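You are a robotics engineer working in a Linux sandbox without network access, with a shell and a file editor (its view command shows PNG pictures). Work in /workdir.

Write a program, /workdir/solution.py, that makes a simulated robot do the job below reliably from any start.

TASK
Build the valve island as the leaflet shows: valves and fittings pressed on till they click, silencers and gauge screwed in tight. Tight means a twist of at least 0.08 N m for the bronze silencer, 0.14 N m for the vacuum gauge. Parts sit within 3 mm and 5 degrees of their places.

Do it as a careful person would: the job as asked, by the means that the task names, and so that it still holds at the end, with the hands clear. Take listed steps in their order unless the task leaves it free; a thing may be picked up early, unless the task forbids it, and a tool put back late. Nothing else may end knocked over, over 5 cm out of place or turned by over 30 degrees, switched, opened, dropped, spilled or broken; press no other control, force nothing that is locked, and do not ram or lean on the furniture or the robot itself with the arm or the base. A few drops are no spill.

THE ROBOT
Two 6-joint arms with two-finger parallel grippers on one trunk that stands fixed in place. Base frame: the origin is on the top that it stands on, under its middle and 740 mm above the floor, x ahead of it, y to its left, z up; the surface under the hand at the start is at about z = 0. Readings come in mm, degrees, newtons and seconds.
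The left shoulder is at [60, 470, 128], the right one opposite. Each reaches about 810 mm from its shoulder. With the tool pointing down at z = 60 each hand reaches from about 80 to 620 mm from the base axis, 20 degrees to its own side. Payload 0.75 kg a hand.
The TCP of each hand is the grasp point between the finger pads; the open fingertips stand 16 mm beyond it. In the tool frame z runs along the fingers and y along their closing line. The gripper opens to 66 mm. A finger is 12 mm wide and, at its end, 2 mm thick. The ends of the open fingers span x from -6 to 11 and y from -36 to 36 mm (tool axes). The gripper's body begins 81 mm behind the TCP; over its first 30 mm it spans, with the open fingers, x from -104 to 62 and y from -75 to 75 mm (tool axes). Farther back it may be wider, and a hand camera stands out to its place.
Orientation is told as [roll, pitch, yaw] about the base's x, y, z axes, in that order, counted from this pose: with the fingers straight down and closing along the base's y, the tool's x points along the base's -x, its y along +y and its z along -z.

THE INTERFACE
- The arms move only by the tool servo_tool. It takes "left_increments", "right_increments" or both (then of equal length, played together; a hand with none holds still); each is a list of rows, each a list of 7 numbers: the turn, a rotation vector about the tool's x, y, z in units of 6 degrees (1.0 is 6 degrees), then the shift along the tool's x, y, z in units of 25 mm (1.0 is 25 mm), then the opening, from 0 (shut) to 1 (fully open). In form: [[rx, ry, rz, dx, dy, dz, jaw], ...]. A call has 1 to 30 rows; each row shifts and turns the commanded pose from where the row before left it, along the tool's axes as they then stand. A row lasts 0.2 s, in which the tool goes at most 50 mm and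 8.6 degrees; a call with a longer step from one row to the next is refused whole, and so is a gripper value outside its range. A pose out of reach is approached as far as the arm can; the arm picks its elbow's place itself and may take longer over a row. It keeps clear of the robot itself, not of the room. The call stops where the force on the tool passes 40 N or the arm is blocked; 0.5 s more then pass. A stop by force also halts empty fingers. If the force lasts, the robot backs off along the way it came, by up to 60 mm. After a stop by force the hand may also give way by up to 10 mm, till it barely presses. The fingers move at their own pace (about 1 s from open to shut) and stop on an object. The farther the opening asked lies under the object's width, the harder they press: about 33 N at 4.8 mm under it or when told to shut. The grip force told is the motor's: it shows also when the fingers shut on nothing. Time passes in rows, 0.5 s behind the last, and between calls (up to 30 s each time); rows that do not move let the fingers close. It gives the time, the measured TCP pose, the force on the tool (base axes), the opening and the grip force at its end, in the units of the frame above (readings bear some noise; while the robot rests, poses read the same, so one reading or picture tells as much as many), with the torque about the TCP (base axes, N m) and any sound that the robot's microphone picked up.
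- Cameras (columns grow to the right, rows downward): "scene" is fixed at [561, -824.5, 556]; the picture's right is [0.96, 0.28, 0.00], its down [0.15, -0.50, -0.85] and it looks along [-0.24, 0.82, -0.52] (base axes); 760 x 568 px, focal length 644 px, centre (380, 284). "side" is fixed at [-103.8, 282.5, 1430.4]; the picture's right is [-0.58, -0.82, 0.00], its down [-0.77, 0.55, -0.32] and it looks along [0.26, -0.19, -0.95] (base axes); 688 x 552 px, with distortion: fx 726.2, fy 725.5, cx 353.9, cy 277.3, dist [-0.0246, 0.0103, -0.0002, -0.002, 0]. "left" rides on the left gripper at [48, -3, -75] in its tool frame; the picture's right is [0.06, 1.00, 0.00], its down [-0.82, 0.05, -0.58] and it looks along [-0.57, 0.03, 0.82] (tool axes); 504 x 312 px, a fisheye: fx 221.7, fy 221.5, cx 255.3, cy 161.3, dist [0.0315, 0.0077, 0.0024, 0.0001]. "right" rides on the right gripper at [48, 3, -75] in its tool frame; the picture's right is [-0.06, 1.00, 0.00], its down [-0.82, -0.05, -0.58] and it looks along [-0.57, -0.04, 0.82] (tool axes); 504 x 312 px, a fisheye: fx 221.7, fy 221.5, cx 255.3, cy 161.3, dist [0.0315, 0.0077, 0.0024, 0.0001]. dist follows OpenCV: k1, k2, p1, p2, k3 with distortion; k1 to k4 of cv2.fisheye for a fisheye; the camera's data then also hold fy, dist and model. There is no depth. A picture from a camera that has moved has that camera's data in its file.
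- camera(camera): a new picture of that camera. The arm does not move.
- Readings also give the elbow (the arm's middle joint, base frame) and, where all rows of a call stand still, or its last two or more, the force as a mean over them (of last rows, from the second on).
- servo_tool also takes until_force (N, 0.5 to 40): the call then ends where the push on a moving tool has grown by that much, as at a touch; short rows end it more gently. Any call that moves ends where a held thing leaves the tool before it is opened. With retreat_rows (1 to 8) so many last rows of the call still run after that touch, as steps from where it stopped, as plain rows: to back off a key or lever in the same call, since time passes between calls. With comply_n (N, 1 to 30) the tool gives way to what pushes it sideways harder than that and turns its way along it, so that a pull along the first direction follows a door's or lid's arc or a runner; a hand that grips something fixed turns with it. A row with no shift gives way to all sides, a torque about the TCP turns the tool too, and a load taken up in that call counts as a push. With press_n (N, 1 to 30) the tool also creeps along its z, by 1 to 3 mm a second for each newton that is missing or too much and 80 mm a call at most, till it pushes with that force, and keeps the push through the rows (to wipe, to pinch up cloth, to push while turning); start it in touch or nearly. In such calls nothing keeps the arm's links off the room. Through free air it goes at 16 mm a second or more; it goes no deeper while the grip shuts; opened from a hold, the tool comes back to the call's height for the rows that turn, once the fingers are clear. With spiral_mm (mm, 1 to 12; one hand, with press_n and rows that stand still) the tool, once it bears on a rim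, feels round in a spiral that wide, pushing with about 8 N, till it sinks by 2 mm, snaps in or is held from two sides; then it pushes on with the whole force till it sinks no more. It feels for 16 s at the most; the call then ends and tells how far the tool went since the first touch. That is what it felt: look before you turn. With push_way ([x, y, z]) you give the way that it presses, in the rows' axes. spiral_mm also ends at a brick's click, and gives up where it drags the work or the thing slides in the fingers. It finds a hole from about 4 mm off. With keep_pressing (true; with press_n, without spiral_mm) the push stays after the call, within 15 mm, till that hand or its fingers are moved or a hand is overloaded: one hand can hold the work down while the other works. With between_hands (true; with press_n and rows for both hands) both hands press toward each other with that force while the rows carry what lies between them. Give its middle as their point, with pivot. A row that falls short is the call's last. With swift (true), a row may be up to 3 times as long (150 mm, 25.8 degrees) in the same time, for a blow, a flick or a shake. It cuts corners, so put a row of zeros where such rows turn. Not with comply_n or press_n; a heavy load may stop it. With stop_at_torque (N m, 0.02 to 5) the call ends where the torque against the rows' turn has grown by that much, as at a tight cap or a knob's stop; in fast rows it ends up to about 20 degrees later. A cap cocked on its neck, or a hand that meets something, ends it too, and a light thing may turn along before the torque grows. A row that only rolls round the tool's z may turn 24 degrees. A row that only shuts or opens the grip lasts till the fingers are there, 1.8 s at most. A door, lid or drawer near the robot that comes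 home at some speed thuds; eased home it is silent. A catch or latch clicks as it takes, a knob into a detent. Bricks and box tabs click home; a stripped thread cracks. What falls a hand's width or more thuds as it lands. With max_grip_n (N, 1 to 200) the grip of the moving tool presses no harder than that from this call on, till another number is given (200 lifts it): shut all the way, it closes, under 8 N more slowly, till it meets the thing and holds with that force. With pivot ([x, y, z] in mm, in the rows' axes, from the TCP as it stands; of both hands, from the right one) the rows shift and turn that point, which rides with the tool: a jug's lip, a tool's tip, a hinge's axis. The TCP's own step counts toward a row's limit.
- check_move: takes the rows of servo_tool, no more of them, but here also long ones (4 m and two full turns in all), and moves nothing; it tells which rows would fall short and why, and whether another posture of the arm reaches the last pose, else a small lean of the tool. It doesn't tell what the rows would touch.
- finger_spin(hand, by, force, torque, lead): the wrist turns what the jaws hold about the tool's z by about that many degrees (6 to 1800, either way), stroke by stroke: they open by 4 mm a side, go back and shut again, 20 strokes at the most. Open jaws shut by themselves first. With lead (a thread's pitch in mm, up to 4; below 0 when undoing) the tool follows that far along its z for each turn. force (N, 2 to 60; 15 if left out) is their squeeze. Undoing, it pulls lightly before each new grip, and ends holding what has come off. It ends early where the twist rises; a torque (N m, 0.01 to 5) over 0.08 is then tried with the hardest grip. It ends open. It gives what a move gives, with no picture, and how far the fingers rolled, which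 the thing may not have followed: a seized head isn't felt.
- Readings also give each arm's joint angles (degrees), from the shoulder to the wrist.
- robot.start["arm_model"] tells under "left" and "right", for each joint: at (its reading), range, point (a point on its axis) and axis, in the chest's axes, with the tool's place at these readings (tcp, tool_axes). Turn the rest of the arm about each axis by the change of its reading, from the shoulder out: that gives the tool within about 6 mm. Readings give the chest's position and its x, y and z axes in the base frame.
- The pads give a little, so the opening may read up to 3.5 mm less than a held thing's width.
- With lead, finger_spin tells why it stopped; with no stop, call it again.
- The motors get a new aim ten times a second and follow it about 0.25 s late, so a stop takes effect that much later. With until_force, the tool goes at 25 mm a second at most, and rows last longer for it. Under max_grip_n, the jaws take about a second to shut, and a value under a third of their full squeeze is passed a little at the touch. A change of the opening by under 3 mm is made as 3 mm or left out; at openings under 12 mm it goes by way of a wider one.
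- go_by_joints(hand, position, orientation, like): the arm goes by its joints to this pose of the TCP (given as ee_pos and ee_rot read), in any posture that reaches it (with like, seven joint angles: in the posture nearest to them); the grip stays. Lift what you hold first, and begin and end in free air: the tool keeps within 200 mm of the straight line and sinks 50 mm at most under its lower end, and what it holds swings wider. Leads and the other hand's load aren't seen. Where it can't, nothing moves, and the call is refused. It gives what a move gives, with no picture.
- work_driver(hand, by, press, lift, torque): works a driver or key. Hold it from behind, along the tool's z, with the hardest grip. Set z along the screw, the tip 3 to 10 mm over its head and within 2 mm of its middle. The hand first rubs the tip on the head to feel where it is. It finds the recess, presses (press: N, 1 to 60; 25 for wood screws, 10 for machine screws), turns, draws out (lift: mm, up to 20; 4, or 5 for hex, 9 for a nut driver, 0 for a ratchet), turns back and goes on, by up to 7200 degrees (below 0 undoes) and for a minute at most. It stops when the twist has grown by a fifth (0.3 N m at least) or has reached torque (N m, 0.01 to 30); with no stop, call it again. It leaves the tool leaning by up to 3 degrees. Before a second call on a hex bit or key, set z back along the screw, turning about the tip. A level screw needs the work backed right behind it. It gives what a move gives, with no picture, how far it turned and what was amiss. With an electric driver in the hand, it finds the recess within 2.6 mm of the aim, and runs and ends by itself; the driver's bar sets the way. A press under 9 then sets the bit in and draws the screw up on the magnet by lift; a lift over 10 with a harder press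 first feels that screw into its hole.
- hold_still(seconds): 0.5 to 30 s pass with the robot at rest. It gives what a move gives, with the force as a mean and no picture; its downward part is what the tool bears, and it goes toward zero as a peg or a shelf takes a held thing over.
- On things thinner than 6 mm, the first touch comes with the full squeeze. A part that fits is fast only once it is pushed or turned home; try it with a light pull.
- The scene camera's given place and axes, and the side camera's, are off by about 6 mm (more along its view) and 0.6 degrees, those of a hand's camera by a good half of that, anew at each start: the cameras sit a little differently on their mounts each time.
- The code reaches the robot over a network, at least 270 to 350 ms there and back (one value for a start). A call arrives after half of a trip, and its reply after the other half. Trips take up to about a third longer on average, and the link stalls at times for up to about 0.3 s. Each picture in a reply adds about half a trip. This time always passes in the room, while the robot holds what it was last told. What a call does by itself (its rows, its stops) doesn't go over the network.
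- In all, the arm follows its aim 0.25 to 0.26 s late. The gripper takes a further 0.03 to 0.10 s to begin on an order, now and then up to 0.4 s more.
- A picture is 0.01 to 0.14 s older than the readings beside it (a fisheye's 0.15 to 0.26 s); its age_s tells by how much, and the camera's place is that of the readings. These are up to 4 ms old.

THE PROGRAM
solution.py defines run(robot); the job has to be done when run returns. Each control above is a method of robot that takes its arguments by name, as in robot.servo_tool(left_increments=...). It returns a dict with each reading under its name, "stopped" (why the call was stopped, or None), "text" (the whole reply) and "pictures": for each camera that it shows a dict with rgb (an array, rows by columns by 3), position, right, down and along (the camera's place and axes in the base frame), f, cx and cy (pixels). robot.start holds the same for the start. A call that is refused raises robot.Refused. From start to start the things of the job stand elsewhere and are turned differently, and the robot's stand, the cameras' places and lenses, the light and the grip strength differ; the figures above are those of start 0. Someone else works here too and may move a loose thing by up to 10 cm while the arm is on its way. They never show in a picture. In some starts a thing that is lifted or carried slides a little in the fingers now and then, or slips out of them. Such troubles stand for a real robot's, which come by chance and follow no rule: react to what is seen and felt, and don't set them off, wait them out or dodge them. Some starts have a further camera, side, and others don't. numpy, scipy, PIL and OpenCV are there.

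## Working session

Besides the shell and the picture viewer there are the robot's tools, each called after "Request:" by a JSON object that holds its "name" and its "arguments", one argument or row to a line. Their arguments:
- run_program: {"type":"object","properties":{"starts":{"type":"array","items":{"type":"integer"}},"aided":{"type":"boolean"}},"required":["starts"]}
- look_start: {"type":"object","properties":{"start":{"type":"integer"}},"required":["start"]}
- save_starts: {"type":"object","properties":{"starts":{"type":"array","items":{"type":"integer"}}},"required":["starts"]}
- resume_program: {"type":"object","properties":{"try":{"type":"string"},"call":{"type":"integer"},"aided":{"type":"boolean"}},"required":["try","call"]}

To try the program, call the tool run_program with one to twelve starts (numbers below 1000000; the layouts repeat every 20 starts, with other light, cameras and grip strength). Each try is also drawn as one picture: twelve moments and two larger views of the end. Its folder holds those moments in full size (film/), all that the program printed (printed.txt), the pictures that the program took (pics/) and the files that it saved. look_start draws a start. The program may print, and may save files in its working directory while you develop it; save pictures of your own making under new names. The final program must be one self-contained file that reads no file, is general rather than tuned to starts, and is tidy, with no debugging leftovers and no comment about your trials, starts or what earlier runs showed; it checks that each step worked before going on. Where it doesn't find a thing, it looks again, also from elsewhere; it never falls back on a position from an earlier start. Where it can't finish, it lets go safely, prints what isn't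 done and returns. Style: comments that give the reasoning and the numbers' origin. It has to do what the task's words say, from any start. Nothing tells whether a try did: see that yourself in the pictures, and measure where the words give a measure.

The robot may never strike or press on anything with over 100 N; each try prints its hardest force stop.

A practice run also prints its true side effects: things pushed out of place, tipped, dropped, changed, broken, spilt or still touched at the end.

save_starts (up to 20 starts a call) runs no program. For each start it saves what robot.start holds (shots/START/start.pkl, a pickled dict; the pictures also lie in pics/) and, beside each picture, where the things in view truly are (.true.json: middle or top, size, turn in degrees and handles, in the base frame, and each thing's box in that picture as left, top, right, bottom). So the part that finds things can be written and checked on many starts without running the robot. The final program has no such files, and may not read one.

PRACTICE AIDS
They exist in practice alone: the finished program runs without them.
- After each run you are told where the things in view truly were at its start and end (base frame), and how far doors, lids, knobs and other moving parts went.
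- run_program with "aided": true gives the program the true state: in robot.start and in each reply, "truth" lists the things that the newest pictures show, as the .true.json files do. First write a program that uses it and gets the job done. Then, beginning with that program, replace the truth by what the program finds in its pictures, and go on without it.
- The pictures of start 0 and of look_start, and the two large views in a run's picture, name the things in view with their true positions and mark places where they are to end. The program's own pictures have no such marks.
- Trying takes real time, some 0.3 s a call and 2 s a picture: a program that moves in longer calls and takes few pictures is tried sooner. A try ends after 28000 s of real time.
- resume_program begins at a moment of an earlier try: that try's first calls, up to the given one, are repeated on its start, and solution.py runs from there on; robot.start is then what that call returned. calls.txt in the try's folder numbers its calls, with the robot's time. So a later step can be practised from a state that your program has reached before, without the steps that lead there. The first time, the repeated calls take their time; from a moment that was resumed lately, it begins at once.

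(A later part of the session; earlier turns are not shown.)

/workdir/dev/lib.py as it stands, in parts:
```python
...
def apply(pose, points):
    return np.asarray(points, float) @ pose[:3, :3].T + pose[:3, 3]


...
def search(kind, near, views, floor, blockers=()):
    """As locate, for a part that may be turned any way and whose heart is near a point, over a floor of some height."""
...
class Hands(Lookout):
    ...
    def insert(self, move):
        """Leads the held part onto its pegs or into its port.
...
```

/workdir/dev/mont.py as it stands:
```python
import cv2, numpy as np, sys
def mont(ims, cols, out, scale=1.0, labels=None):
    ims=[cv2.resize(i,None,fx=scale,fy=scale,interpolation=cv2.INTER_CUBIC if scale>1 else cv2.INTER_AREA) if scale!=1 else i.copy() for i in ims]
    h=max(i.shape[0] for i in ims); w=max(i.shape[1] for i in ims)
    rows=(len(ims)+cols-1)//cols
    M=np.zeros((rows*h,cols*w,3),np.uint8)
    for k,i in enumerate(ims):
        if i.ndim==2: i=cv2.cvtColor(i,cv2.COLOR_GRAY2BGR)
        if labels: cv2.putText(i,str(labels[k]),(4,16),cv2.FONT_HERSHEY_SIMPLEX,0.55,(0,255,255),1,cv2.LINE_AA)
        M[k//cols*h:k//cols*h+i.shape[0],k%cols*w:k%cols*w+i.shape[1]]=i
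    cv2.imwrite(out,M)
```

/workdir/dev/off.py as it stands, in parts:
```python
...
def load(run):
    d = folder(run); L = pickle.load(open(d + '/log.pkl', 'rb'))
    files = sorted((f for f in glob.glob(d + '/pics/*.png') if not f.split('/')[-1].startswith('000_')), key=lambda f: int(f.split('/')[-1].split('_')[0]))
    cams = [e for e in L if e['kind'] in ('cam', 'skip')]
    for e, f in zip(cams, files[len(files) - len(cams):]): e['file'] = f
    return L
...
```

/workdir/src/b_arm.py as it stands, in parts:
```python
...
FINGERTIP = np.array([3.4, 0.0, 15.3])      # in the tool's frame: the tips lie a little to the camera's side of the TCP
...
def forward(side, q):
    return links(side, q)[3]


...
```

View /workdir/runs/017_start4/film.png

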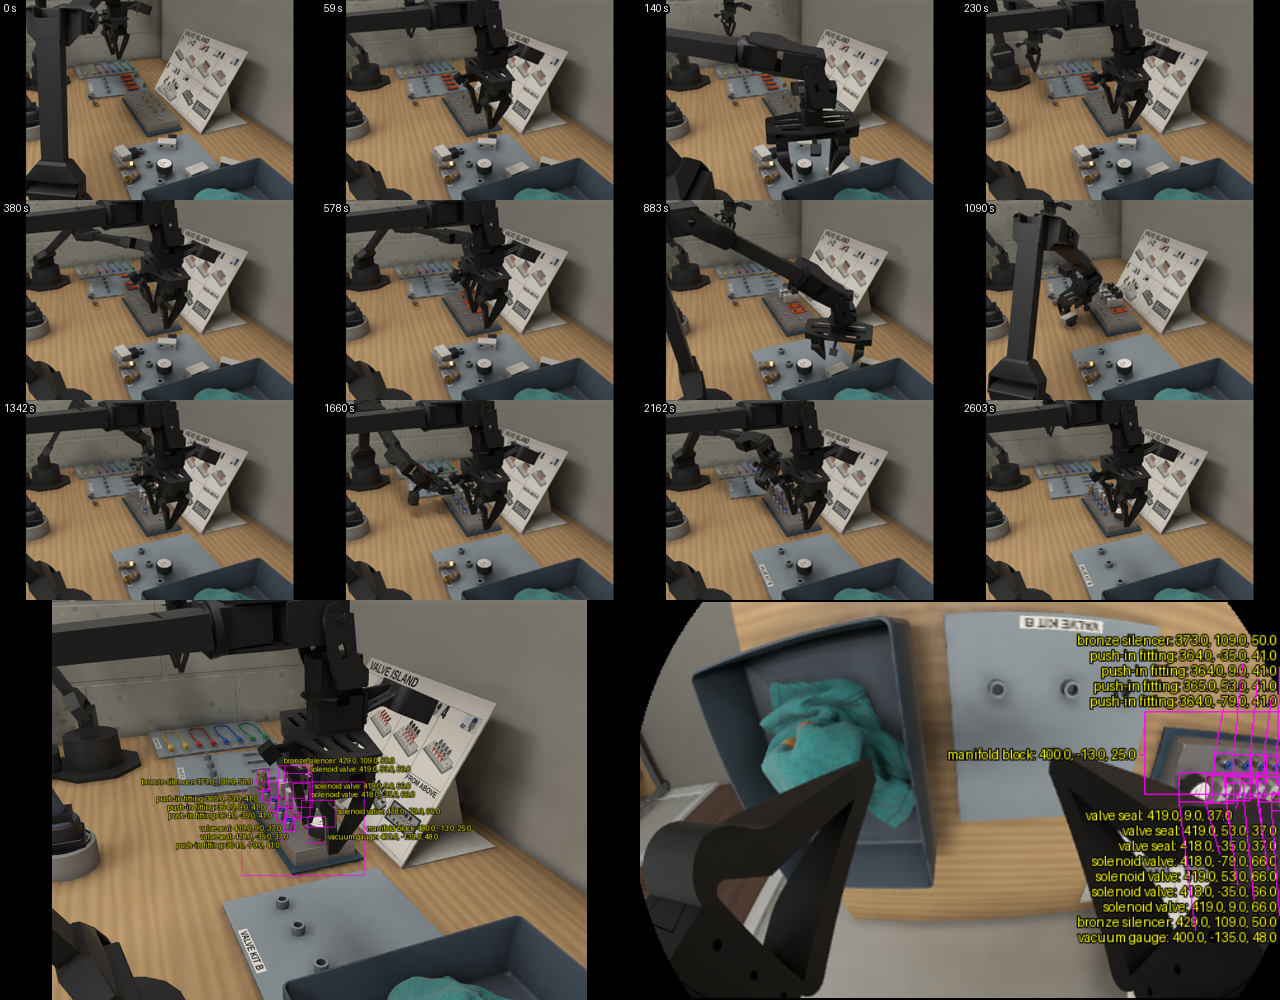

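```bash
cd /workdir; sed -n '/MOVE solenoid valve 0/,/MOVE solenoid valve 2/p' runs/017_start0/printed.txt | cut -c1-120 | sed 's/  */ /g; s/set()//' | head -120
```

```text
MOVE solenoid valve 0 right seat cost 13.7 56.0 65.0 leans [40. 50.] t 603.9
 hover 1.13 1.5
 funnel [-0.05 -0.97 -0.22] [-0.09 -0.26 0. ]
 down [0.47 1.23 1.06] [ 1. -0.2 1.1]
 shut 55.1 56.0 [0.22 0.77 0.08]
 in hand 1.13 [0.11 0.22 0.79 0.85 0.15 0.57] 55.1
 in hand 1.02 [-0.1 -0.03 -0.13 -0.28 0.58 -0.11] 55.1
 block 0.63 [-0.7 0.38 0.71 0.01 0.04 0.08]
 funnel [0.27 0.43 3.71] [-0.16 0.33 -0.27]
 insert [ 1.11 -0.44 12.65] [0.5 0.9 1.2] 
 insert [0.37 0.39 9.7 ] [1.6 1.3 2. ] 
 insert [0.27 0.85 9.29] [-0.3 -4.9 10.9] 
 insert [0.25 1.32 9.11] [-0.6 -1.6 12.3] 
 in hand 1.01 [-0.06 -0.01 -0.02 0.17 0.68 -0.11] 55.1
 block 0.66 [-0.76 0.61 0.62 -0.06 0.02 0.1 ]
 funnel [-1.17 -1.1 -1.26] [-0.08 0.74 0.03]
 funnel [0.2 0.39 3.81] [-0.15 0.53 0.03]
 insert [ 0.65 1. 13.77] [1.6 1.1 0.4] 
 insert [ 0.58 0.64 10.76] [1.2 1. 0.7] 
 insert [0.36 0.79 9.57] [ 1.3 -1.2 5.6] 
 insert [0.47 0.88 9.5 ] [ 1.2 -2.3 11.1] 
 in hand 1.02 [ 0.05 0.01 -0.03 0.12 0.17 0.05] 55.1
 block 0.58 [-0.8 0.41 0.45 -0.05 0. 0.08]
 funnel [0.54 0.63 3.69] [-0.35 0.76 0.17]
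 funnel [0.35 0.71 2.74] [-0.44 0.75 0.06]
 funnel [-0.48 -0.14 1.67] [-0.15 0.43 -0.08]
 insert [-0.34 -0.36 10.85] [0.5 1. 0.7] 
 insert [ 0.52 0.21 10.13] [-1.2 -0.7 2.5] 
 insert [0.44 0.86 8.92] [-0.4 0.3 5.1] 
 insert [0.34 1.36 8.58] [-1. -0.9 6.3] 
 in hand 0.99 [-0.04 -0.02 0.03 0.08 -0.04 -0. ] 55.1
 block 0.59 [-0.94 0.86 0.65 -0.03 0.07 0.04]
 funnel [ 0.74 -0.88 -1.89] [0.02 0.49 0.3 ]
 funnel [ 0.06 -1.4 1.01] [-0.21 0.91 0.59]
 funnel [1.19 0.61 4.05] [-0.3 0.49 -0.14]
 insert [ 1.76 1.16 13.49] [1.1 1.3 0.5] 
 insert [ 1.65 0.55 10.62] [-0.6 -3.2 9.8] 
 insert [ 1.59 0.47 10.57] [ 0.4 -1.6 10.4] 
 insert [ 1.49 0.58 10.37] [ 1.4 -1. 12. ] 
 in hand 1.0 [ 0.01 -0.01 -0.03 -0.09 0.84 -0.16] 55.1
 block 0.64 [-0.74 0.55 0.4 -0.01 0.02 0.05]
 funnel [-0.54 -0.88 -0.57] [-0.36 0.71 0.02]
 funnel [-1.51 -0.63 -0.29] [-0.48 0.82 -0.06]
 funnel [-0.26 -0.36 -0.79] [-0.14 0.45 -0.38]
 insert [-0.98 1.1 10.3 ] [-0.2 -1. 2.4] 
 insert [-1.06 1.77 9.82] [0.3 0.4 2.8] 
 insert [-0.99 1.88 9.73] [-4.1 -8. 7. ] 
 insert [-0.98 1.87 9.65] [-3.9 -5.6 11.2] 
 in hand 1.02 [ 0.03 0. -0.05 -0.11 0.42 -0.09] 55.1
 block 0.63 [-0.7 0.63 0.52 -0.03 0.04 0.05]
 funnel [-0.65 -0.69 -1.41] [-0.1 0.52 -0.27]
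 funnel [ 0.03 -0.63 2.39] [-0.16 1.02 0.31]
 insert [ 0.12 -0.41 15.06] [-4. -3.3 -1.1] 
 insert [ 0.48 0.22 12.07] [-2. -2.4 0.3] 
 insert [ 1.18 1.17 10.78] [ 0. -0.3 0.3] 
 insert [ 1.44 1.35 10.79] [-0.7 -4. 7.8] 
 in hand 1.03 [ 0.05 0.03 -0.04 0.01 0.11 0.07] 55.1
 block 0.65 [-0.81 0.59 0.57 -0.04 0.03 0.08]
 funnel [ 0.15 -0.47 0.72] [ 0.14 0.38 -0.2 ]
 insert [-0.67 0.16 10.59] [0.5 0.2 1.2] 
 insert [-0.78 0.47 9.84] [-2. -4.1 5.1] 
 insert [-0.67 0.72 9.78] [-4.7 -7.7 8.7] 
 insert [-0.68 0.85 9.79] [-4.9 -7.5 8.5] 
 in hand 0.96 [ 0.03 0.01 -0.02 0.43 0.2 -0.02] 55.1
 block 0.54 [-0.73 0.57 0.66 -0.03 0.05 0.11]
 funnel [0.13 0.74 2.28] [-0.14 0.9 0.02]
 funnel [-0.11 -1. 1.78] [-0.08 0.79 0.54]
 funnel [0.4 0.29 3.7 ] [ 0.05 0.55 -0.19]
 insert [ 0.21 0.27 12.86] [1.8 0.5 0.6] 
 insert [0. 0.54 9.92] [1.1 1.5 0.4] 
 insert [1.52 0.7 9.67] [1.8 0.7 2. ] 
 insert [1.53 1.16 8.06] [3. 2.3 5.9] 
 heard snap in ['nudge', 'push', 'bring'] 836.7
 push 21 [ 6.2 9.1 18.7] {'snap'}
 [call 485 pic 108]
 block 0.77 [-0.08 -0.28 -0.03 0.08 -0.02 -0.03]
 inspect solenoid valve 0.87 [-0.06 0.3 0.21 0.03 1.35 0.12]
 [call 490 pic 110]
 examine solenoid valve 1.1 [ 391.55 -185.8 18.58] 0.6
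 near right tray 0.74 [ 0.07 -0.73 -0.82]
MOVE solenoid valve 1 right seat cost 14.5 56.0 66.0 leans [40. 50.] t 884.1
 hover 1.06 0.9
 funnel [-0.02 -0.81 0.1 ] [-0.41 0.04 0.15]
 down [-0.76 -0.35 0.38] [1.3 0.3 1.7]
 shut 55.1 56.0 [-0.83 -0.65 -0.46]
 in hand 0.98 [-0.89 0.26 0.3 0.1 -0.67 0.04] 55.1
 in hand 0.99 [ 0.97 0.39 -1.43 -0.65 0.69 -1.6 ] 55.1
 block 0.73 [-0.09 -0.6 0.14 0.09 0. -0. ]
 funnel [-0.37 0.08 0.4 ] [-0.01 -0.47 -0.11]
 insert [ 1.5 -0.51 10.06] [ 0.2 -0.1 1.9] 
 insert [ 1.44 -0.27 9.59] [ 0.8 -0.3 3.8] 
 insert [1.47 0.16 8.1 ] [ 1.6 -0.2 6.5] 
 insert [1.2 0.01 6.58] [1.9 1.7 5.7] 
 heard snap in ['nudge', 'push', 'bring'] 929.9
 push 18 [ 6.3 10.1 15.3] {'snap'}
 [call 527 pic 116]
 block 0.72 [0.11 0.55 0.52 0.02 0.04 0.05]
 inspect solenoid valve 0.89 [-0.64 0.5 0.53 -0.57 2.55 0.47]
 [call 531 pic 118]
 examine solenoid valve 1.02 [ 221.45 -251.23 14.77] 1.1
 near right tray 0.73 [-0.46 0.34 -0.13]
MOVE solenoid valve 2 right seat cost 13.7 56.0 66.0 leans [49. 50.] t 965.7
```

```bash
cd /workdir && cat > tmp/ins.py <<'E'
import sys,re,glob
for run in sys.argv[1:]:
  for f in sorted(glob.glob(f'runs/{run}*/printed.txt')):
    print('==',f); cur=None; rows=[]; nf=0
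    def flush():
        global rows,nf
        if rows: print('   f%d'%nf,' | '.join('%4.1f %4.1f %4.1f F%2.0f'%(r[0],r[1],r[2],r[5]) for r in (rows[0],rows[1],rows[-1])), end='\n'); nf=0
        rows=[]
    for l in open(f):
        if l.startswith('MOVE'): flush(); w=l.split(); print(' '.join(w[2:6]), re.search(r'leans.*\]',l).group(0)); nf=-1
        if l.startswith('      funnel'): 
            flush(); nf+=1
        if l.startswith('    insert'): rows.append([float(x) for x in re.findall(r'-?\d+\.?\d*',l)])
        if l.startswith('    push'): flush(); print('     ',l.strip())
        if l.startswith('Trouble'): flush(); print('     ',l.strip())
E
python3 tmp/ins.py 017_start0 017_start4 | grep -v "fingers met" | sed -n '1,10p;24,200p' | cut -c1-100
```

```text
== runs/017_start0/printed.txt
seal 0 left seat leans [19. 20.]
   f1  1.2 -1.8 19.8 F 2 |  0.1 -0.4 12.2 F 2 | -0.4 -0.7  7.4 F 2
seal 1 left seat leans [ 9. 10.]
   f3  0.3 -0.5 13.7 F 0 | -0.1 -0.3  9.7 F-1 |  0.3 -0.8  6.8 F 2
seal 2 left seat leans [0. 0.]
   f3 -0.4  0.6 13.2 F 1 | -0.3  0.3  9.2 F 2 | -0.3  0.2  2.7 F 8
seal 3 left seat leans [0. 0.]
   f3 -0.6 -0.1 12.4 F 0 | -0.2 -0.2  8.7 F 2 | -0.6  0.1  3.2 F 6
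valve 0 right seat leans [40. 50.]
   f1  1.1 -0.5  9.2 F 1 |  1.2 -0.1  8.4 F 4 |  1.2  1.1  7.4 F13
      push 21 [ 7.6  7.1 18.1] {'snap'}
valve 3 right bench leans [11.  0.]
valve 3 right seat leans [41. 50.]
   f3  0.6 -0.6  8.3 F 2 |  0.6  0.5  7.5 F 3 |  0.6  1.3  7.3 F 8
      push 21 [ 2.   3.7 18.7] {'snap'}
fitting 0 left seat leans [40. 50.]
   f1  0.7  0.1  8.3 F 1 |  0.7  0.0  8.3 F 5 |  0.7 -0.1  8.2 F 9
   f2 -0.3  0.4  8.2 F 0 | -0.2  0.2  7.7 F 5 | -0.1  0.2  7.6 F10
   f1 -0.0  0.7  8.6 F 3 |  0.3  0.9  8.6 F 8 |  0.3  0.9  8.6 F13
   f1  0.0 -0.4  8.5 F 0 | -0.1 -0.9  5.5 F 1 | -0.2 -0.9  3.4 F 2
      push 24 [ 1.1 -8.  22.5] {'snap'}
      Trouble: a push-in fitting is not where it was.
fitting 1 left seat leans [40. 50.]
   f1  0.2 -1.4 10.2 F 1 |  1.2 -2.8 10.1 F 6 |  1.8 -3.2 10.1 F12
   f2  0.2 -0.4  9.0 F 2 |  0.4 -0.3  8.3 F 6 |  0.4 -0.3  8.2 F14
   f1  0.6 -0.0 10.0 F 6 |  0.5 -0.1 10.0 F 8 |  0.6 -0.1  9.8 F14
   f3  0.3 -0.1  8.8 F 2 | -0.3 -0.5  3.5 F 0 | -0.3 -0.5  3.5 F 0
      push 27 [ 0.8 -0.9 23.1] {'snap'}
fitting 2 left bench leans [ 9. 10.]
fitting 2 right seat leans [41. 50.]
   f3  1.7  0.7 18.2 F-0 |  0.7  1.2 17.1 F 0 |  0.1 -0.1 11.8 F 0
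   f3  1.1 -0.3 13.5 F-0 |  1.1 -0.0 13.4 F 0 |  0.9 -0.3  8.9 F 1
   f3 -1.4  0.5 13.5 F 1 | -1.3  0.8 13.8 F 0 |  0.5  2.6 12.3 F 0
   f3  2.1 -1.9 11.4 F-1 |  1.1 -0.8 11.6 F 0 |  0.7  0.2 12.0 F 1
   f1  0.2 -0.4 12.8 F 0 |  0.8  0.6 12.9 F 0 |  1.3  1.1 10.7 F 4
   f1 -0.5  0.7 16.3 F 0 | -0.9  2.5 14.1 F 0 | -0.1  2.2 10.9 F 8
   f3  2.2 -1.6 16.2 F-2 |  1.4  0.1 17.6 F 0 |  0.5  1.9 17.5 F 1
   f3 -0.5  0.1 12.4 F 1 | -0.5  1.2 12.1 F 2 |  0.5  0.4  5.4 F 1
      push 27 [ 5.2 10.7 22.5] {'snap'}
fitting 3 left seat leans [40. 50.]
   f3  0.8  0.6  7.8 F 4 |  0.7  0.4  7.7 F 8 |  0.7  0.3  7.5 F17
   f1  0.6 -0.1  7.9 F 3 |  0.7 -0.1  7.9 F 7 |  0.7 -0.0  7.7 F16
   f1 -0.4  0.9  8.0 F 1 |  0.2  1.1  7.6 F 8 |  1.3  1.7  6.5 F15
      push 18 [-6.1  3.5 23.2] {'snap'}
silencer 0 left seat leans [42. 50.]
silencer 0 left seat leans [44. 50.]
      Trouble: the arm can't come near.
silencer 0 left seat leans [43. 50.]
   f3  0.5  0.6  5.9 F 0 |  0.4 -0.3  5.1 F 4 | -0.1 -0.1  1.7 F10
silencer 1 right seat leans [41. 50.]
   f3  0.8 -0.9  9.0 F 4 |  0.9 -0.6  9.0 F 5 |  1.2  0.1  9.2 F 5
   f1 -0.2 -0.6  9.5 F-1 | -0.2 -0.6  9.6 F-1 |  0.8  1.0  9.6 F 2
   f3  4.8 -2.9 14.3 F-0 |  4.4 -1.0 17.1 F 0 |  2.0  0.7 13.9 F 1
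   f3 -0.9  0.5  9.7 F 4 |  2.9 -0.8  9.7 F 4 |  3.4 -0.6  9.7 F 9
   f1  0.1  0.0  9.7 F 5 |  0.2 -0.2  9.8 F 4 |  1.1  0.5  9.8 F 8
   f3  0.8 -1.7  9.8 F 2 |  0.7 -1.5  9.8 F 3 |  6.0 -2.1  9.7 F 3
   f1  0.2 -0.3  9.6 F 3 |  0.4 -0.0  9.6 F 8 |  0.7  0.7  9.5 F10
   f3 -1.9 -1.4  5.4 F-1 | -1.4 -0.7  6.7 F-1 | -1.2 -0.2  5.5 F 4
      Trouble: a bronze silencer does not go in.
silencer 1 right seat leans [40. 50.]
   f3 -0.0 -0.7  9.7 F 0 |  0.7  0.3  9.4 F 1 |  2.3  3.4  9.1 F11
   f3  4.2 -2.4 12.4 F-1 |  4.5 -1.2 11.6 F-0 |  2.2  1.0  9.4 F 6
   f2  1.2  1.1 13.7 F-0 | -0.3  1.4  8.2 F 4 | -0.9  0.8  4.7 F 9
gauge 0 right bench leans [0. 0.]
gauge 0 right bench leans [0. 0.]
gauge 0 right bench leans [24. 20.]
gauge 0 right bench leans [24. 20.]
gauge 0 right bench leans [25. 20.]
gauge 0 right bench leans [26. 20.]
      Trouble: the arm was stopped on its way.
gauge 0 right bench leans [25. 20.]
gauge 0 right bench leans [0. 0.]
gauge 0 right seat leans [40. 50.]
   f3 -0.8  0.2  7.3 F 3 |  0.4  0.2  6.3 F 5 |  1.2 -0.1  2.8 F10
== runs/017_start4/printed.txt
seal 0 left seat leans [30. 30.]
   f3  0.7 -0.4 13.5 F 1 |  0.8 -0.6 11.6 F 6 | -0.1  0.7  3.6 F 1
seal 1 left seat leans [20. 20.]
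   f2  0.2 -0.4 13.6 F 1 | -0.5 -0.7  8.4 F 2 | -0.6 -0.8  4.2 F 3
seal 2 left seat leans [10. 10.]
   f1 -0.1 -0.2 13.3 F 0 | -0.2  0.2 10.0 F-1 |  0.0 -0.2  5.1 F 0
seal 3 left seat leans [0. 0.]
   f3  0.4  0.5 11.9 F 1 |  0.5  0.9  7.2 F 1 |  0.7  0.6  2.7 F 4
valve 0 right seat leans [40. 50.]
   f1 -0.3  1.0  9.0 F 2 | -0.2  1.4  8.7 F 6 |  0.3  1.4  6.8 F11
      push 24 [ 7.2  9.2 24.7] {'snap'}
valve 1 right seat leans [40. 50.]
   f3  0.7  0.7  9.8 F 0 |  0.8  1.2  9.4 F 7 |  1.0  1.3  8.8 F13
   f1  0.8  0.5 10.4 F 1 |  0.9  1.1  9.3 F 4 |  1.0  1.0  8.7 F14
   f1  1.0 -0.5  9.9 F 1 |  1.2  0.6  8.7 F 3 |  1.2  1.1  7.3 F 7
      push 27 [12.3 14.8 25.1] {'snap'}
valve 2 right bench leans [1. 0.]
valve 2 right seat leans [41. 50.]
   f3  0.0  0.5  8.2 F 2 | -0.0  0.5  7.9 F 7 |  0.1  0.6  7.8 F11
      push 21 [ 0.8 -2.  24.2] {'snap'}
valve 3 right bench leans [9. 0.]
valve 3 right seat leans [41. 50.]
   f3 -0.2 -0.0  8.5 F 1 | -0.3  1.2  7.5 F 7 | -0.2  1.2  7.3 F11
      push 21 [ 0.5  1.2 19.1] {'snap'}
fitting 0 left seat leans [41. 50.]
   f1 -0.2 -1.2  9.6 F 1 |  0.1 -1.6  9.5 F 5 |  0.5 -1.8  9.4 F14
   f1  0.1 -1.2  9.7 F 1 |  0.5 -1.6  9.7 F 5 |  1.2 -1.5  9.4 F10
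   f1  0.5 -0.6 10.7 F 3 |  0.8 -0.7 10.6 F 5 |  3.4 -1.4 10.6 F13
   f1  0.7 -1.5  9.5 F 0 |  0.9 -1.5  7.2 F 2 |  0.3 -1.5  3.6 F 1
      push 24 [ 2.6 -9.2 23.2] {'snap'}
fitting 1 left seat leans [40. 50.]
   f2 -0.3 -1.6 11.1 F 1 | -0.1 -0.3  8.3 F 8 | -0.3 -0.1  8.1 F14
   f1  0.4 -0.8  8.8 F 3 | -0.3  0.2  3.8 F 2 | -0.3  0.2  3.8 F 2
      push 21 [-2.9 -5.2 17.7] {'snap'}
fitting 2 left bench leans [1. 0.]
fitting 2 right seat leans [40. 50.]
   f1 -0.2  0.3 10.1 F 0 | -0.1  1.0  7.1 F 1 |  0.1  0.8  2.4 F 2
      push 24 [-1.8  3.4 24.8] {'snap'}
fitting 3 left bench leans [0. 0.]
fitting 3 left seat leans [38. 50.]
   f1 -0.3 -0.5  8.8 F 0 |  0.3 -0.8  8.2 F 4 |  0.8 -0.9  8.0 F11
   f1  0.2  0.1  7.2 F 0 |  0.4 -0.1  6.8 F 7 |  0.5 -0.2  6.8 F12
      push 24 [-3.   0.6 26.4] {'snap'}
silencer 0 right seat leans [40. 50.]
   f1  0.1  1.3  8.1 F 2 |  1.8  1.4  7.4 F 9 |  0.5  0.4  4.1 F11
silencer 1 right seat leans [34. 60.]
   f1 -0.0  0.6  8.7 F 1 |  0.2  0.9  8.8 F 4 |  0.7  1.6  8.8 F 8
   f2  0.1  0.5  8.4 F 2 |  0.5  0.8  8.7 F 5 |  1.3  1.3  8.7 F 9
   f3 -0.0  0.8  7.9 F 0 | -0.0  1.2  7.6 F 3 | -0.0  1.2  7.2 F 9
   f1 -0.1  0.6  8.9 F 1 |  0.6  1.3  8.8 F 5 |  1.3  2.4  8.6 F10
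   f2  0.2  0.6  8.7 F 2 |  0.8  1.3  8.7 F 5 |  1.6  2.2  8.5 F10
   f2  0.1  0.2  7.7 F 2 |  0.8  0.6  7.9 F 4 |  1.6  1.4  8.3 F 9
   f1  0.6  0.0  8.7 F 2 |  1.1  0.7  8.5 F 4 |  1.5  1.5  8.4 F10
   f2 -0.3  0.5  7.2 F 1 |  0.4  0.1  4.0 F 2 |  0.5  0.2  4.0 F 6
      Trouble: the wrist was stopped.
gauge 0 right seat leans [0. 0.]
   f2  0.1  0.3  6.5 F 6 | -0.2  0.4  3.3 F12 | -0.1  0.5  3.2 F16
      Trouble: the wrist was stopped.
```

```bash
cd /workdir && for s in 0 4; do echo == $s; grep -A0 'SCREW\|stroke\|tighten\|wrist\|inspect bronze\|inspect vac' runs/017_start$s/printed.txt | sed 's/  */ /g; s/set()//; s/\([0-9]\.[0-9][0-9][0-9]\)[0-9]*/\1/g' | awk '/tighten/{t=t" "$2":"$3; next} {if(t!=""){print "   tighten" t; t=""} print}' | cut -c1-260; done
```

```text
== 0
 inspect bronze silencer 0.92 [ 0.38 0.74 3.07 0.65 -0.37 -17.71]
--
SCREW bronze silencer left 320 [1.16 0.29 0.67] t 2297.2
 stroke 18.6 18.6 0.039 [-0.34 -0.12 -2.4 ] [ 0.1 -1.2 4.6]  back 0.009 [ 0.07 -1.08 -1.63]
 stroke 18.6 18.4 0.030 [-0.03 -0.54 -0.95] [0.2 0. 1. ]  back -0.000 [ 0.62 -1.63 -0.15]
 stroke 18.4 18.4 0.020 [ 1.1 -0.9 -0.57] [ 4.3 -3.3 0.6]  back -0.000 [ 2.25 -2.29 0.56]
 stroke 18.4 18.6 0.049 [ 0.33 -0.61 -0.03] [0.7 0.4 0.2]  back 0.018 [ 0.82 -1.47 1.61]
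   tighten 3:0.140 4:0.107 5:0.127 6:0.088 7:0.150 8:0.162 9:0.162 10:0.178
--
 inspect bronze silencer 0.87 [ -0.11 0.12 0.51 0.43 0.29 -16.55]
--
 inspect bronze silencer 0.71 [ 0.15 0.41 2.31 -0.71 -0.28 1.36]
--
SCREW bronze silencer left 320 [ 0.36 0.94 -0.32] t 2839.4
 stroke 18.6 18.6 -0.000 [-1.01 -0.18 -2.6 ] [-1.3 0. 7.3]  back 0.020 [-0.08 -0.32 -1.72]
 stroke 18.6 18.6 -0.010 [-0.9 -0.54 -0.92] [-1.5 1.4 -0.5]  back -0.009 [ 0.28 -0.3 -0.27]
 stroke 18.6 18.6 0.009 [ 0.34 -1. 0.44] [ 0.5 -1.3 0. ]  back -0.009 [ 1.69 -1.55 1.45]
 stroke 18.6 18.6 0.138 [ 0.36 -0.94 1.26] [-1.6 0.1 2.8]  back 0.000 [ 1.92 -1.7 2.61]
   tighten 3:0.240
--
 inspect bronze silencer 0.69 [-0.13 0.55 0.15 0.19 0.85 44.43]
--
 inspect vacuum gauge 1.04 [-0.35 0.43 3.17 -0.39 0.03 -0.61]
--
SCREW vacuum gauge right 320 [0.17 0.46 2.34] t 3544.6
 stroke 41.3 41.3 0.051 [ 0.18 -0.24 -0.98] [-2.3 -2. 0.8]  back -0.031 [-0.37 0.29 0.18]
   tighten 3:0.049 4:0.063 5:0.066 6:0.059 7:0.022 10:0.072 11:0.001 14:0.081 15:0.032 16:0.033 17:0.072 18:0.062 19:0.073 20:0.043 21:0.071 22:0.013 25:0.072 26:0.045 27:0.062 28:0.075 29:0.054 30:0.032
 stroke 41.3 40.8 0.032 [-0.04 0.28 1.85] [ 1.9 1.7 -0.1]  back -0.030 [-0.27 1.19 3.27]
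 stroke 41.0 40.8 0.060 [0.14 1.21 3.41] [ 2.5 3. -0.1]  back -0.010 [0.05 1.82 4.88]
 stroke 41.0 41.9 0.284 [-0.75 -0.58 2.71] [1.6 0.6 0.6]  back -0.004 [-0.98 0.21 3.91]
   tighten 3:0.518
--
 inspect vacuum gauge 1.03 [-0.62 0.2 1.19 0.3 0.74 27.41]
== 4
 inspect bronze silencer 0.74 [ 0.16 -0.24 3.45 -1.19 -0.34 -3.28]
--
SCREW bronze silencer left 320 [0.18 0.24 0.26] t 1810.5
 stroke 18.5 18.5 0.019 [-0.49 0.22 -2.73] [-1.5 1.4 3.3] {'snap'} back 0.020 [-1.22 0.73 -1.72]
 stroke 18.5 18.5 0.029 [-0.03 -0.07 0.12] [ 0.6 0. -1.3] {'snap'} back -0.039 [0.2 0.36 0.51]
 stroke 18.5 18.5 0.059 [-0.24 0.17 0.76] [ 1.2 0.6 -0.6] {'snap'} back -0.040 [-0.29 0.62 0.86]
   tighten 3:0.020 4:0.020 5:-0.000 6:0.050 7:0.020 8:0.049 9:0.029 10:0.010 11:0.070 12:0.009 13:0.050 14:0.049 15:0.010 16:0.049 17:0.060 18:0.039 19:0.050 20:0.029 21:0.049 22:0.050 23:0.039 24:0.030 25:0.020 26:0.030 27:0.049 28:0.000 29:0.049 30:0.010
 stroke 18.2 18.5 0.110 [-0.23 -0.26 1.65] [ 1. -1.4 -0.1] {'snap'} back 0.009 [-0.31 0.28 2.32]
   tighten 3:0.150 4:0.210
--
 inspect bronze silencer 0.85 [-0.31 -0. 0.09 -0.54 -0.17 -3.37]
--
 inspect bronze silencer 0.86 [ 0.04 0.34 2.87 -0.06 0.86 56.78]
--
SCREW bronze silencer left 320 [0.14 0.56 1.26] t 2179.4
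 stroke 18.5 18.5 0.010 [-1.47 0.38 -3.01] [-2.6 1.3 4.4] {'snap'} back -0.039 [-1.38 1.09 -2.27]
 stroke 18.5 18.5 0.060 [-1.18 0.21 0.19] [-2.2 1. -0.1] {'snap'} back 0.039 [-0.92 1.05 1.08]
 stroke 18.2 18.2 0.030 [-0.82 0.04 2.24] [-2.2 2.8 -0.5] {'snap'} back -0.029 [-0.32 0.58 2.55]
Trouble: the wrist was stopped.
--
 inspect bronze silencer 0.73 [-0.22 0.29 0.07 -0.04 0.07 58.29]
--
SCREW bronze silencer left 320 [-0.29 -0.52 0.14] t 2291.2
 stroke 18.5 18.9 0.120 [-0. -0.02 -2.68] [0. 0.5 0.8] {'snap'} back 0.009 [ 0.91 -1.33 0.79]
   tighten 3:0.170
--
 inspect bronze silencer 0.96 [-0.2 -0.09 0.56 -0.12 0.65 59.75]
--
 inspect vacuum gauge 0.97 [-1.14 0.82 3.27 0.09 0.4 27.79]
--
SCREW vacuum gauge right 320 [-0.06 0.06 0.98] t 2426.3
 stroke 41.3 41.3 0.009 [ 0.13 -0.17 -1.21] [0.3 0.9 1.3]  back 0.010 [ 1.92 0.71 -0.41]
 stroke 41.3 41.3 0.020 [ 0.57 1.08 -0.94] [ 1.4 0.4 -0.8]  back 0.009 [2.51 2.23 0.37]
 stroke 40.9 40.9 0.071 [ 0.51 1.13 -1.51] [1.9 2.6 0.5]  back -0.042 [ 2.86 2.67 -0.13]
   tighten 3:0.050 4:0.059 5:0.041 6:0.051 7:0.039 8:0.048 9:0.031 10:0.043 11:0.069 12:0.073 13:0.075 14:0.078 15:0.049 16:0.018 17:0.018 18:0.084 19:0.047 20:0.031 21:0.064 22:0.057 23:0.026 24:0.057 25:0.020 26:0.079 27:0.070 28:0.047 29:0.049 30:0.030
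Trouble: the wrist was stopped.
--
 inspect vacuum gauge 1.09 [-0.48 0.02 0.37 -0.01 0.42 59.51]
--
SCREW vacuum gauge right 120 [0.2 0.07 0.48] t 2572.3
 stroke 40.9 41.6 0.330 [-0.9 0.19 -2.65] [0. 0.3 2.4]  back -0.029 [-2.45 1.89 -1.18]
   tighten 3:0.656
--
 inspect vacuum gauge 1.08 [-0.23 0.18 0.74 -0.19 0.42 59.02]
```

```bash
cd /workdir && cat > tmp/t9.py <<'E'
import sys; sys.path.insert(0,'dev')
from off import *
L=load('017_start4')
C=[e for e in L if e['kind']=='call']
for i,e in enumerate(C):
    r=e['reply']
    if e['tag'][0]=='roll' and (r['stopped'] or 'out of reach' in r['text']):
        for p in C[i-3:i+1]: print(p['q'], p['command'], p['tag'][:2])
        print([l for l in r['text'].split('\n') if not l.startswith(('left','right','chest'))])
# time breakdown
import collections
T=collections.Counter(); N=collections.Counter(); t=0
for e in L:
    if e['kind'] in('call','cam'):
        c=e['reply']['clock'] if e['kind']=='call' else None
        k=e['tag'][-1] if e['tag'][0]!='play' else '/'.join(e['tag'][1:])
        if e['kind']=='cam': N['cam '+'/'.join(e['tag'][:2])]+=1; continue
        T[k]+=c-t; N[k]+=1; t=c
for k,v in T.most_common(14): print(k, round(v), N[k])
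print({k:v for k,v in N.items() if k.startswith('cam')})
E
python3 tmp/t9.py
```

```text
[ 49.73  27.58  79.56  -2.67  72.6  161.65] [  49.82   26.25   79.17   -2.69   72.48 -157.48] ['roll', 'screw']
[ 49.73  27.51  79.61  -2.68  72.32 162.21] [ 49.82  26.25  79.17  -2.69  72.48 162.52] ['play', 'nudge']
[ 49.81  27.47  79.7   -2.79  72.24 162.22] [ 49.84  26.48  79.27  -2.69  72.15 162.54] ['play', 'set_gap']
[  49.6    27.54   78.99   -2.79   70.82 -157.35] [ 49.84  26.48  79.27  -2.69  72.15 162.54] ['roll', 'screw']
['clock: 2225.1', 'stopped in row 14 (left hand): the held thing left the tool; the commanded pose is now the measured one']
[  44.42   26.75   81.64    1.03   68.54 -129.38] [  44.41   25.44   81.19    1.12   68.86 -129.39] ['play', 'set_gap']
[  44.42   26.74   81.64    0.91   68.55 -158.57] [  44.41   25.44   81.19    1.12   68.86 -129.39] ['roll', 'screw']
[  44.51   26.71   81.5     1.     68.61 -159.09] [  44.41   25.44   81.19    1.12   68.86 -159.39] ['play', 'set_gap']
[ 45.62  26.64  80.84   1.81  66.51 158.76] [  44.41   25.44   81.19    1.12   68.86 -159.39] ['roll', 'screw']
['clock: 2507.4', 'stopped in row 14 (right hand): the held thing left the tool; the commanded pose is now the measured one']
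follow/swing/travel 1315 318
nudge/funnel/insert 222 192
build 169 90
nudge/insert/bring 144 113
follow/funnel/insert 115 48
follow/glide/withdraw 98 41
nudge/funnel/pick 89 76
nudge/push/bring 70 55
set_gap/screw/assemble 65 39
follow/funnel/pick 51 19
nudge/pick/bring 42 26
set_gap/pick/bring 37 19
follow/glide/insert 25 14
nudge/funnel/screw 25 20
{'cam look_at/find_block': 22, 'cam look_at/look_over_bench': 46, 'cam look_at/examine': 57, 'cam pick/bring': 19, 'cam look_in_hand/pick': 19, 'cam look_in_hand/carry': 33, 'cam look_at/inspect': 40, 'cam screw/assemble': 5, 'cam look_at/review': 20}
```

```bash
cd /workdir && sed -n '/MOVE bronze silencer 0/,/SCREW/p' runs/017_start0/printed.txt | grep -v 'call\|near \|insert' | cut -c1-120 | sed 's/  */ /g; s/set()//' | head -20; sed -n '/MOVE vacuum/,/SCREW/p' runs/017_start0/printed.txt | grep  'down\|examine\|shut\|in hand' | cut -c1-120 | sed 's/  */ /g; s/set()//' | head -22; echo; grep -B4 'met something' runs/017_start9/printed.txt | grep 'down\|MOVE' | cut -c1-120
```

```text
MOVE bronze silencer 0 left seat cost 10.0 19 31 leans [42. 50.] t 2008.1
 hover 0.68 2.3
 funnel [ 0.61 -0.35 -0.47] [ 0.15 0.9 -0.14]
 down [-0.16 1.01 4.11] [ 2.5 -2.2 9.2]
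Trouble: the fingers met something beside a bronze silencer.
 follow block 0.77 [ 0.29 0.24 -0.29 -0.03 0.26 0.06]
 examine bronze silencer 0.97 [ 309.94 -172.02 18.39] 1.2
MOVE bronze silencer 0 left seat cost 12.8 19 31 leans [44. 50.] t 2051.1
 hover 0.52 1.7
Trouble: the arm can't come near.
 follow block 0.79 [ 0.14 0.35 -0.56 -0.08 0.09 -0.04]
 examine bronze silencer 0.96 [ 309.69 -171.69 17.87] 1.0
MOVE bronze silencer 0 left seat cost 12.7 19 31 leans [43. 50.] t 2142.1
 hover 0.64 2.1
 funnel [ 0.76 -2.15 3.71] [-0.4 -0.54 0.72]
 down [-0.66 -0.06 1.56] [ 0.2 -0.5 2.5]
 shut 18.1 19 [ 0.54 -0.17 0.44]
 in hand 0.77 [-0.19 0.02 0.25 0.71 2.31 0.72] 18.1
 in hand 0.71 [ -0.39 -1.22 -0.03 29.58 0.78 -28.1 ] 18.1
 block 0.95 [ 0.66 0.45 0.1 0. 0.09 -0.04]
 down [ 3.98 -0.37 4.96] [1.2 0.1 1.1]
 examine vacuum gauge 0.74 [ 538.49 -374.55 20.14] 1.7
 down [ 0.91 -0.13 4.22] [1.1 0.3 1.8]
 examine vacuum gauge 0.81 [ 538.56 -374.96 20.07] 1.8
 down [ 1.57 -1.98 5.79] [1.3 0. 1.2]
 examine vacuum gauge 0.76 [ 538.15 -374.24 20.04] 2.0
 down [ 4.38 3.16 12.54] [0.7 0.9 1.2]
 examine vacuum gauge 0.82 [ 537.9 -374.14 19.3 ] 0.8
 down [ 4.57 1.79 13.76] [0.1 0.2 1.5]
 examine vacuum gauge 0.81 [ 537.78 -374.24 19.57] 0.7
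 examine vacuum gauge 0.9 [ 537.9 -374.19 19.91] 0.7
 down [1.1 1.19 7.46] [5.5 1.2 0.7]
 examine vacuum gauge 0.78 [ 538.54 -374.64 19.18] 0.7
 down [ 0.03 -1.33 0.76] [1.2 1.1 1.8]
 shut 41.0 42 [ 0.44 -1.49 0.24]
 in hand 0.76 [-1.52 0.32 0.75 -0.24 0.27 -0.11] 41.0
 in hand 0.78 [ 0.13 0.27 -0.19 -0.87 0.4 -0.39] 41.0
 examine vacuum gauge 0.81 [254.53 -6.63 21.28] 1.8
 down [ 0.25 -0.41 -0.17] [-4. -3.5 1. ]
 shut 40.5 42 [ 0.76 0.71 -0.65]
 in hand 0.81 [ -1.44 -2.01 -0.36 23.03 -1.54 -19.93] 40.5
 in hand 1.17 [ 0.23 0.09 -0.23 -0.25 0.02 -0.46] 40.5

MOVE solenoid valve 0 left seat cost 5.0 56.0 66.0 leans [0. 0.] t 618.7
    down [-1.57 -0.01  4.11] [0.3 0.1 0.7]
MOVE solenoid valve 2 right seat cost 13.9 56.0 65.0 leans [29. 60.] t 1317.5
    down [-0.2   0.18  5.53] [0.7 1.5 1.2]
MOVE solenoid valve 2 right seat cost 14.2 56.0 66.0 leans [30. 60.] t 1461.5
    down [2.46 2.67 4.29] [-0.7  0.7  0.6]
MOVE solenoid valve 2 left bench cost 20.1 56.0 66.0 leans [0. 0.] t 3908.9
    down [ 2.93 -3.41  4.57] [-0.1 -0.5  1.9]
```

```bash
cd /workdir && cat > tmp/t9.py <<'E'
import sys; sys.path.insert(0,'dev')
from off import *
L=load('017_start0')
C=[e for e in L if e['kind']=='call']
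def show(t0,t1):
    p=None
    for e in C:
        r=e['reply']
        if t0<r['clock']<t1:
            print('%.1f'%r['clock'], e['h'][0], 'q',e['q'][:5], 'q-c',(e['q']-e['command'])[:5], 'tip', apply(forward(e['h'],e['q']+e['offset']),FINGERTIP).round(1), len(e['args'].get(e['h']+'_increments',[])), e['tag'][1:3])
show(3135,3160); print(); show(1700,1722)
E
python3 tmp/t9.py | sed 's/  */ /g'
```

```text
3135.5 r q [ 19.72 13.81 110.73 -22.91 32.09] q-c [ 10.58 -37.34 68.64 -29.05 -72.53] tip [ 516.4 -348.5 45.3] 17 ['follow', 'swing']
3139.2 r q [ 19.7 12.61 108.29 -19.99 35.09] q-c [ 0.38 -0.47 -3.37 3.08 3.2 ] tip [ 520.9 -345.3 64. ] 1 ['follow', 'swing']
3141.2 r q [ 20.4 25.3 88.19 -23.28 56.68] q-c [ 1.08 15.64 -20.03 -2.88 21.09] tip [ 556.4 -358.8 55.9] 6 ['follow', 'swing']
3143.8 r q [ 19.93 25.58 89.17 -23.6 55.48] q-c [-0.17 1.29 0.27 0.19 -0.87] tip [ 555.9 -363.1 49. ] 5 ['follow', 'funnel']
3145.3 r q [ 19.44 25.58 91.29 -23.78 54.02] q-c [ 0.2 1.26 0.48 0.02 -0.72] tip [ 550.1 -368.9 38.2] 3 ['nudge', 'funnel']
3146.5 r q [ 19.34 25.61 91.3 -23.8 54.05] q-c [ 0.59 2.13 -1.56 0.29 0.6 ] tip [ 550.1 -370. 37.9] 2 ['nudge', 'funnel']
3147.6 r q [ 19.34 25.57 91.29 -23.67 54.46] q-c [ 0.67 2.29 -1. 0.15 0.35] tip [ 548.7 -370.5 37.9] 1 ['nudge', 'funnel']
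3148.6 r q [ 19.32 25.58 90.65 -23.63 54.79] q-c [ 0.6 2.29 -1.15 0.04 0.22] tip [ 551.2 -370. 41.1] 1 ['nudge', 'funnel']
3151.5 r q [ 18.77 26.73 92. -24.62 51.17] q-c [-0.01 3.04 0.95 -1.06 -3.74] tip [ 555.3 -372.5 26.6] 10 ['nudge', 'pick']
3152.6 l q [ 7.61 -25.59 113.76 -0.05 93.58] q-c [ 0.32 0.69 -0.15 -0.38 0.27] tip [281.8 441.7 219.3] 1 ['relax', 'recover']
3153.6 r q [ 19.18 26.83 91.22 -24.62 51.09] q-c [ 1.07 1.24 -2.31 0.25 0.41] tip [ 559. -367.2 30. ] 1 ['relax', 'recover']
3155.5 r q [ 19.29 20.73 79.39 -19.91 67.67] q-c [ 0.52 -4.69 -12.18 4.72 16.54] tip [ 562.4 -365. 136.8] 4 ['follow', 'swing']
3157.8 r q [ 20.5 15.6 86.5 -10.98 74.9 ] q-c [ 1.73 -1.86 7.26 8.71 7.06] tip [ 493. -349.7 126.5] 7 ['follow', 'swing']

1700.9 r q [ 74.24 49.74 56.03 -51.48 71.6 ] q-c [ 0.16 2.47 -1.41 0.01 0.27] tip [374.2 60.7 58.8] 1 ['nudge', 'funnel']
1702.8 r q [ 74.17 49.74 55.23 -51.26 71.7 ] q-c [-0.01 2.04 -1.28 0.07 -0.01] tip [375.3 62.8 62.9] 5 ['follow', 'funnel']
1704.0 r q [ 74.18 49.79 57.01 -51.69 70.9 ] q-c [-0.03 1.5 -0.05 -0.01 -0.15] tip [374.3 59.3 53.2] 2 ['nudge', 'funnel']
1705.3 r q [ 74.18 49.77 57.15 -51.7 70.9 ] q-c [ 0.02 2.34 -1.95 0.33 0.6 ] tip [374.1 58.8 52.6] 2 ['nudge', 'funnel']
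1706.3 r q [ 74.2 49.76 57.17 -51.68 70.92] q-c [-0.01 2.57 -1.61 0.17 0.25] tip [373.9 58.7 52.6] 1 ['nudge', 'funnel']
1707.4 r q [ 74.45 49.73 57.11 -51.65 71.29] q-c [ 0.15 2.5 -1.12 0.04 0.24] tip [371.6 59. 53.2] 1 ['nudge', 'funnel']
1708.6 r q [ 74.49 49.78 56.71 -51.67 71.3 ] q-c [ 0.06 2.27 -0.92 -0.09 -0.05] tip [371.6 60.7 55.1] 2 ['nudge', 'insert']
1709.9 r q [ 74.49 49.81 56.61 -51.66 71.3 ] q-c [ 0.14 1.72 -0.69 -0. 0.16] tip [371.7 61. 55.3] 2 ['nudge', 'insert']
1711.2 r q [ 74.39 49.9 56.6 -51.76 70.79] q-c [ 0.14 1.53 -0.94 0.06 0.05] tip [372.8 62.3 54.5] 2 ['nudge', 'insert']
1712.4 r q [ 74.33 49.93 56.72 -51.89 70.52] q-c [ 0.18 1.33 -1.19 0.13 0.21] tip [373.5 62.5 53.8] 2 ['nudge', 'insert']
1713.5 r q [ 74.37 50.01 55.56 -51.87 70.49] q-c [ 0.28 1.56 -3.22 0.38 0.65] tip [374.2 67. 59.6] 1 ['relax', 'insert']
1715.1 r q [ 74.39 50. 51.59 -50.77 72.79] q-c [ 0.06 1.65 -4.7 1.11 2.32] tip [375.4 72.3 80. ] 4 ['follow', 'glide']
1716.6 r q [ 74.27 49.97 53.22 -50.95 72.45] q-c [-0.06 3.96 -0.1 -0.06 0.26] tip [375.5 67.4 71.3] 2 ['follow', 'swing']
1719.2 r q [ 74.61 50.51 53.28 -50.29 72.46] q-c [ 0.46 4.23 -2.17 1.02 0.44] tip [370.7 68.4 63.5] 5 ['follow', 'funnel']
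1720.5 r q [ 74.45 50.59 55.2 -50.77 71.63] q-c [ 0.01 1.28 0.35 0.09 -0.38] tip [371.3 63.6 52.8] 2 ['nudge', 'funnel']
1721.7 r q [ 74.45 50.58 55.3 -50.88 71.61] q-c [ 0.17 2.13 -1.76 0.36 0.56] tip [371.5 63.4 52.7] 2 ['nudge', 'funnel']
```

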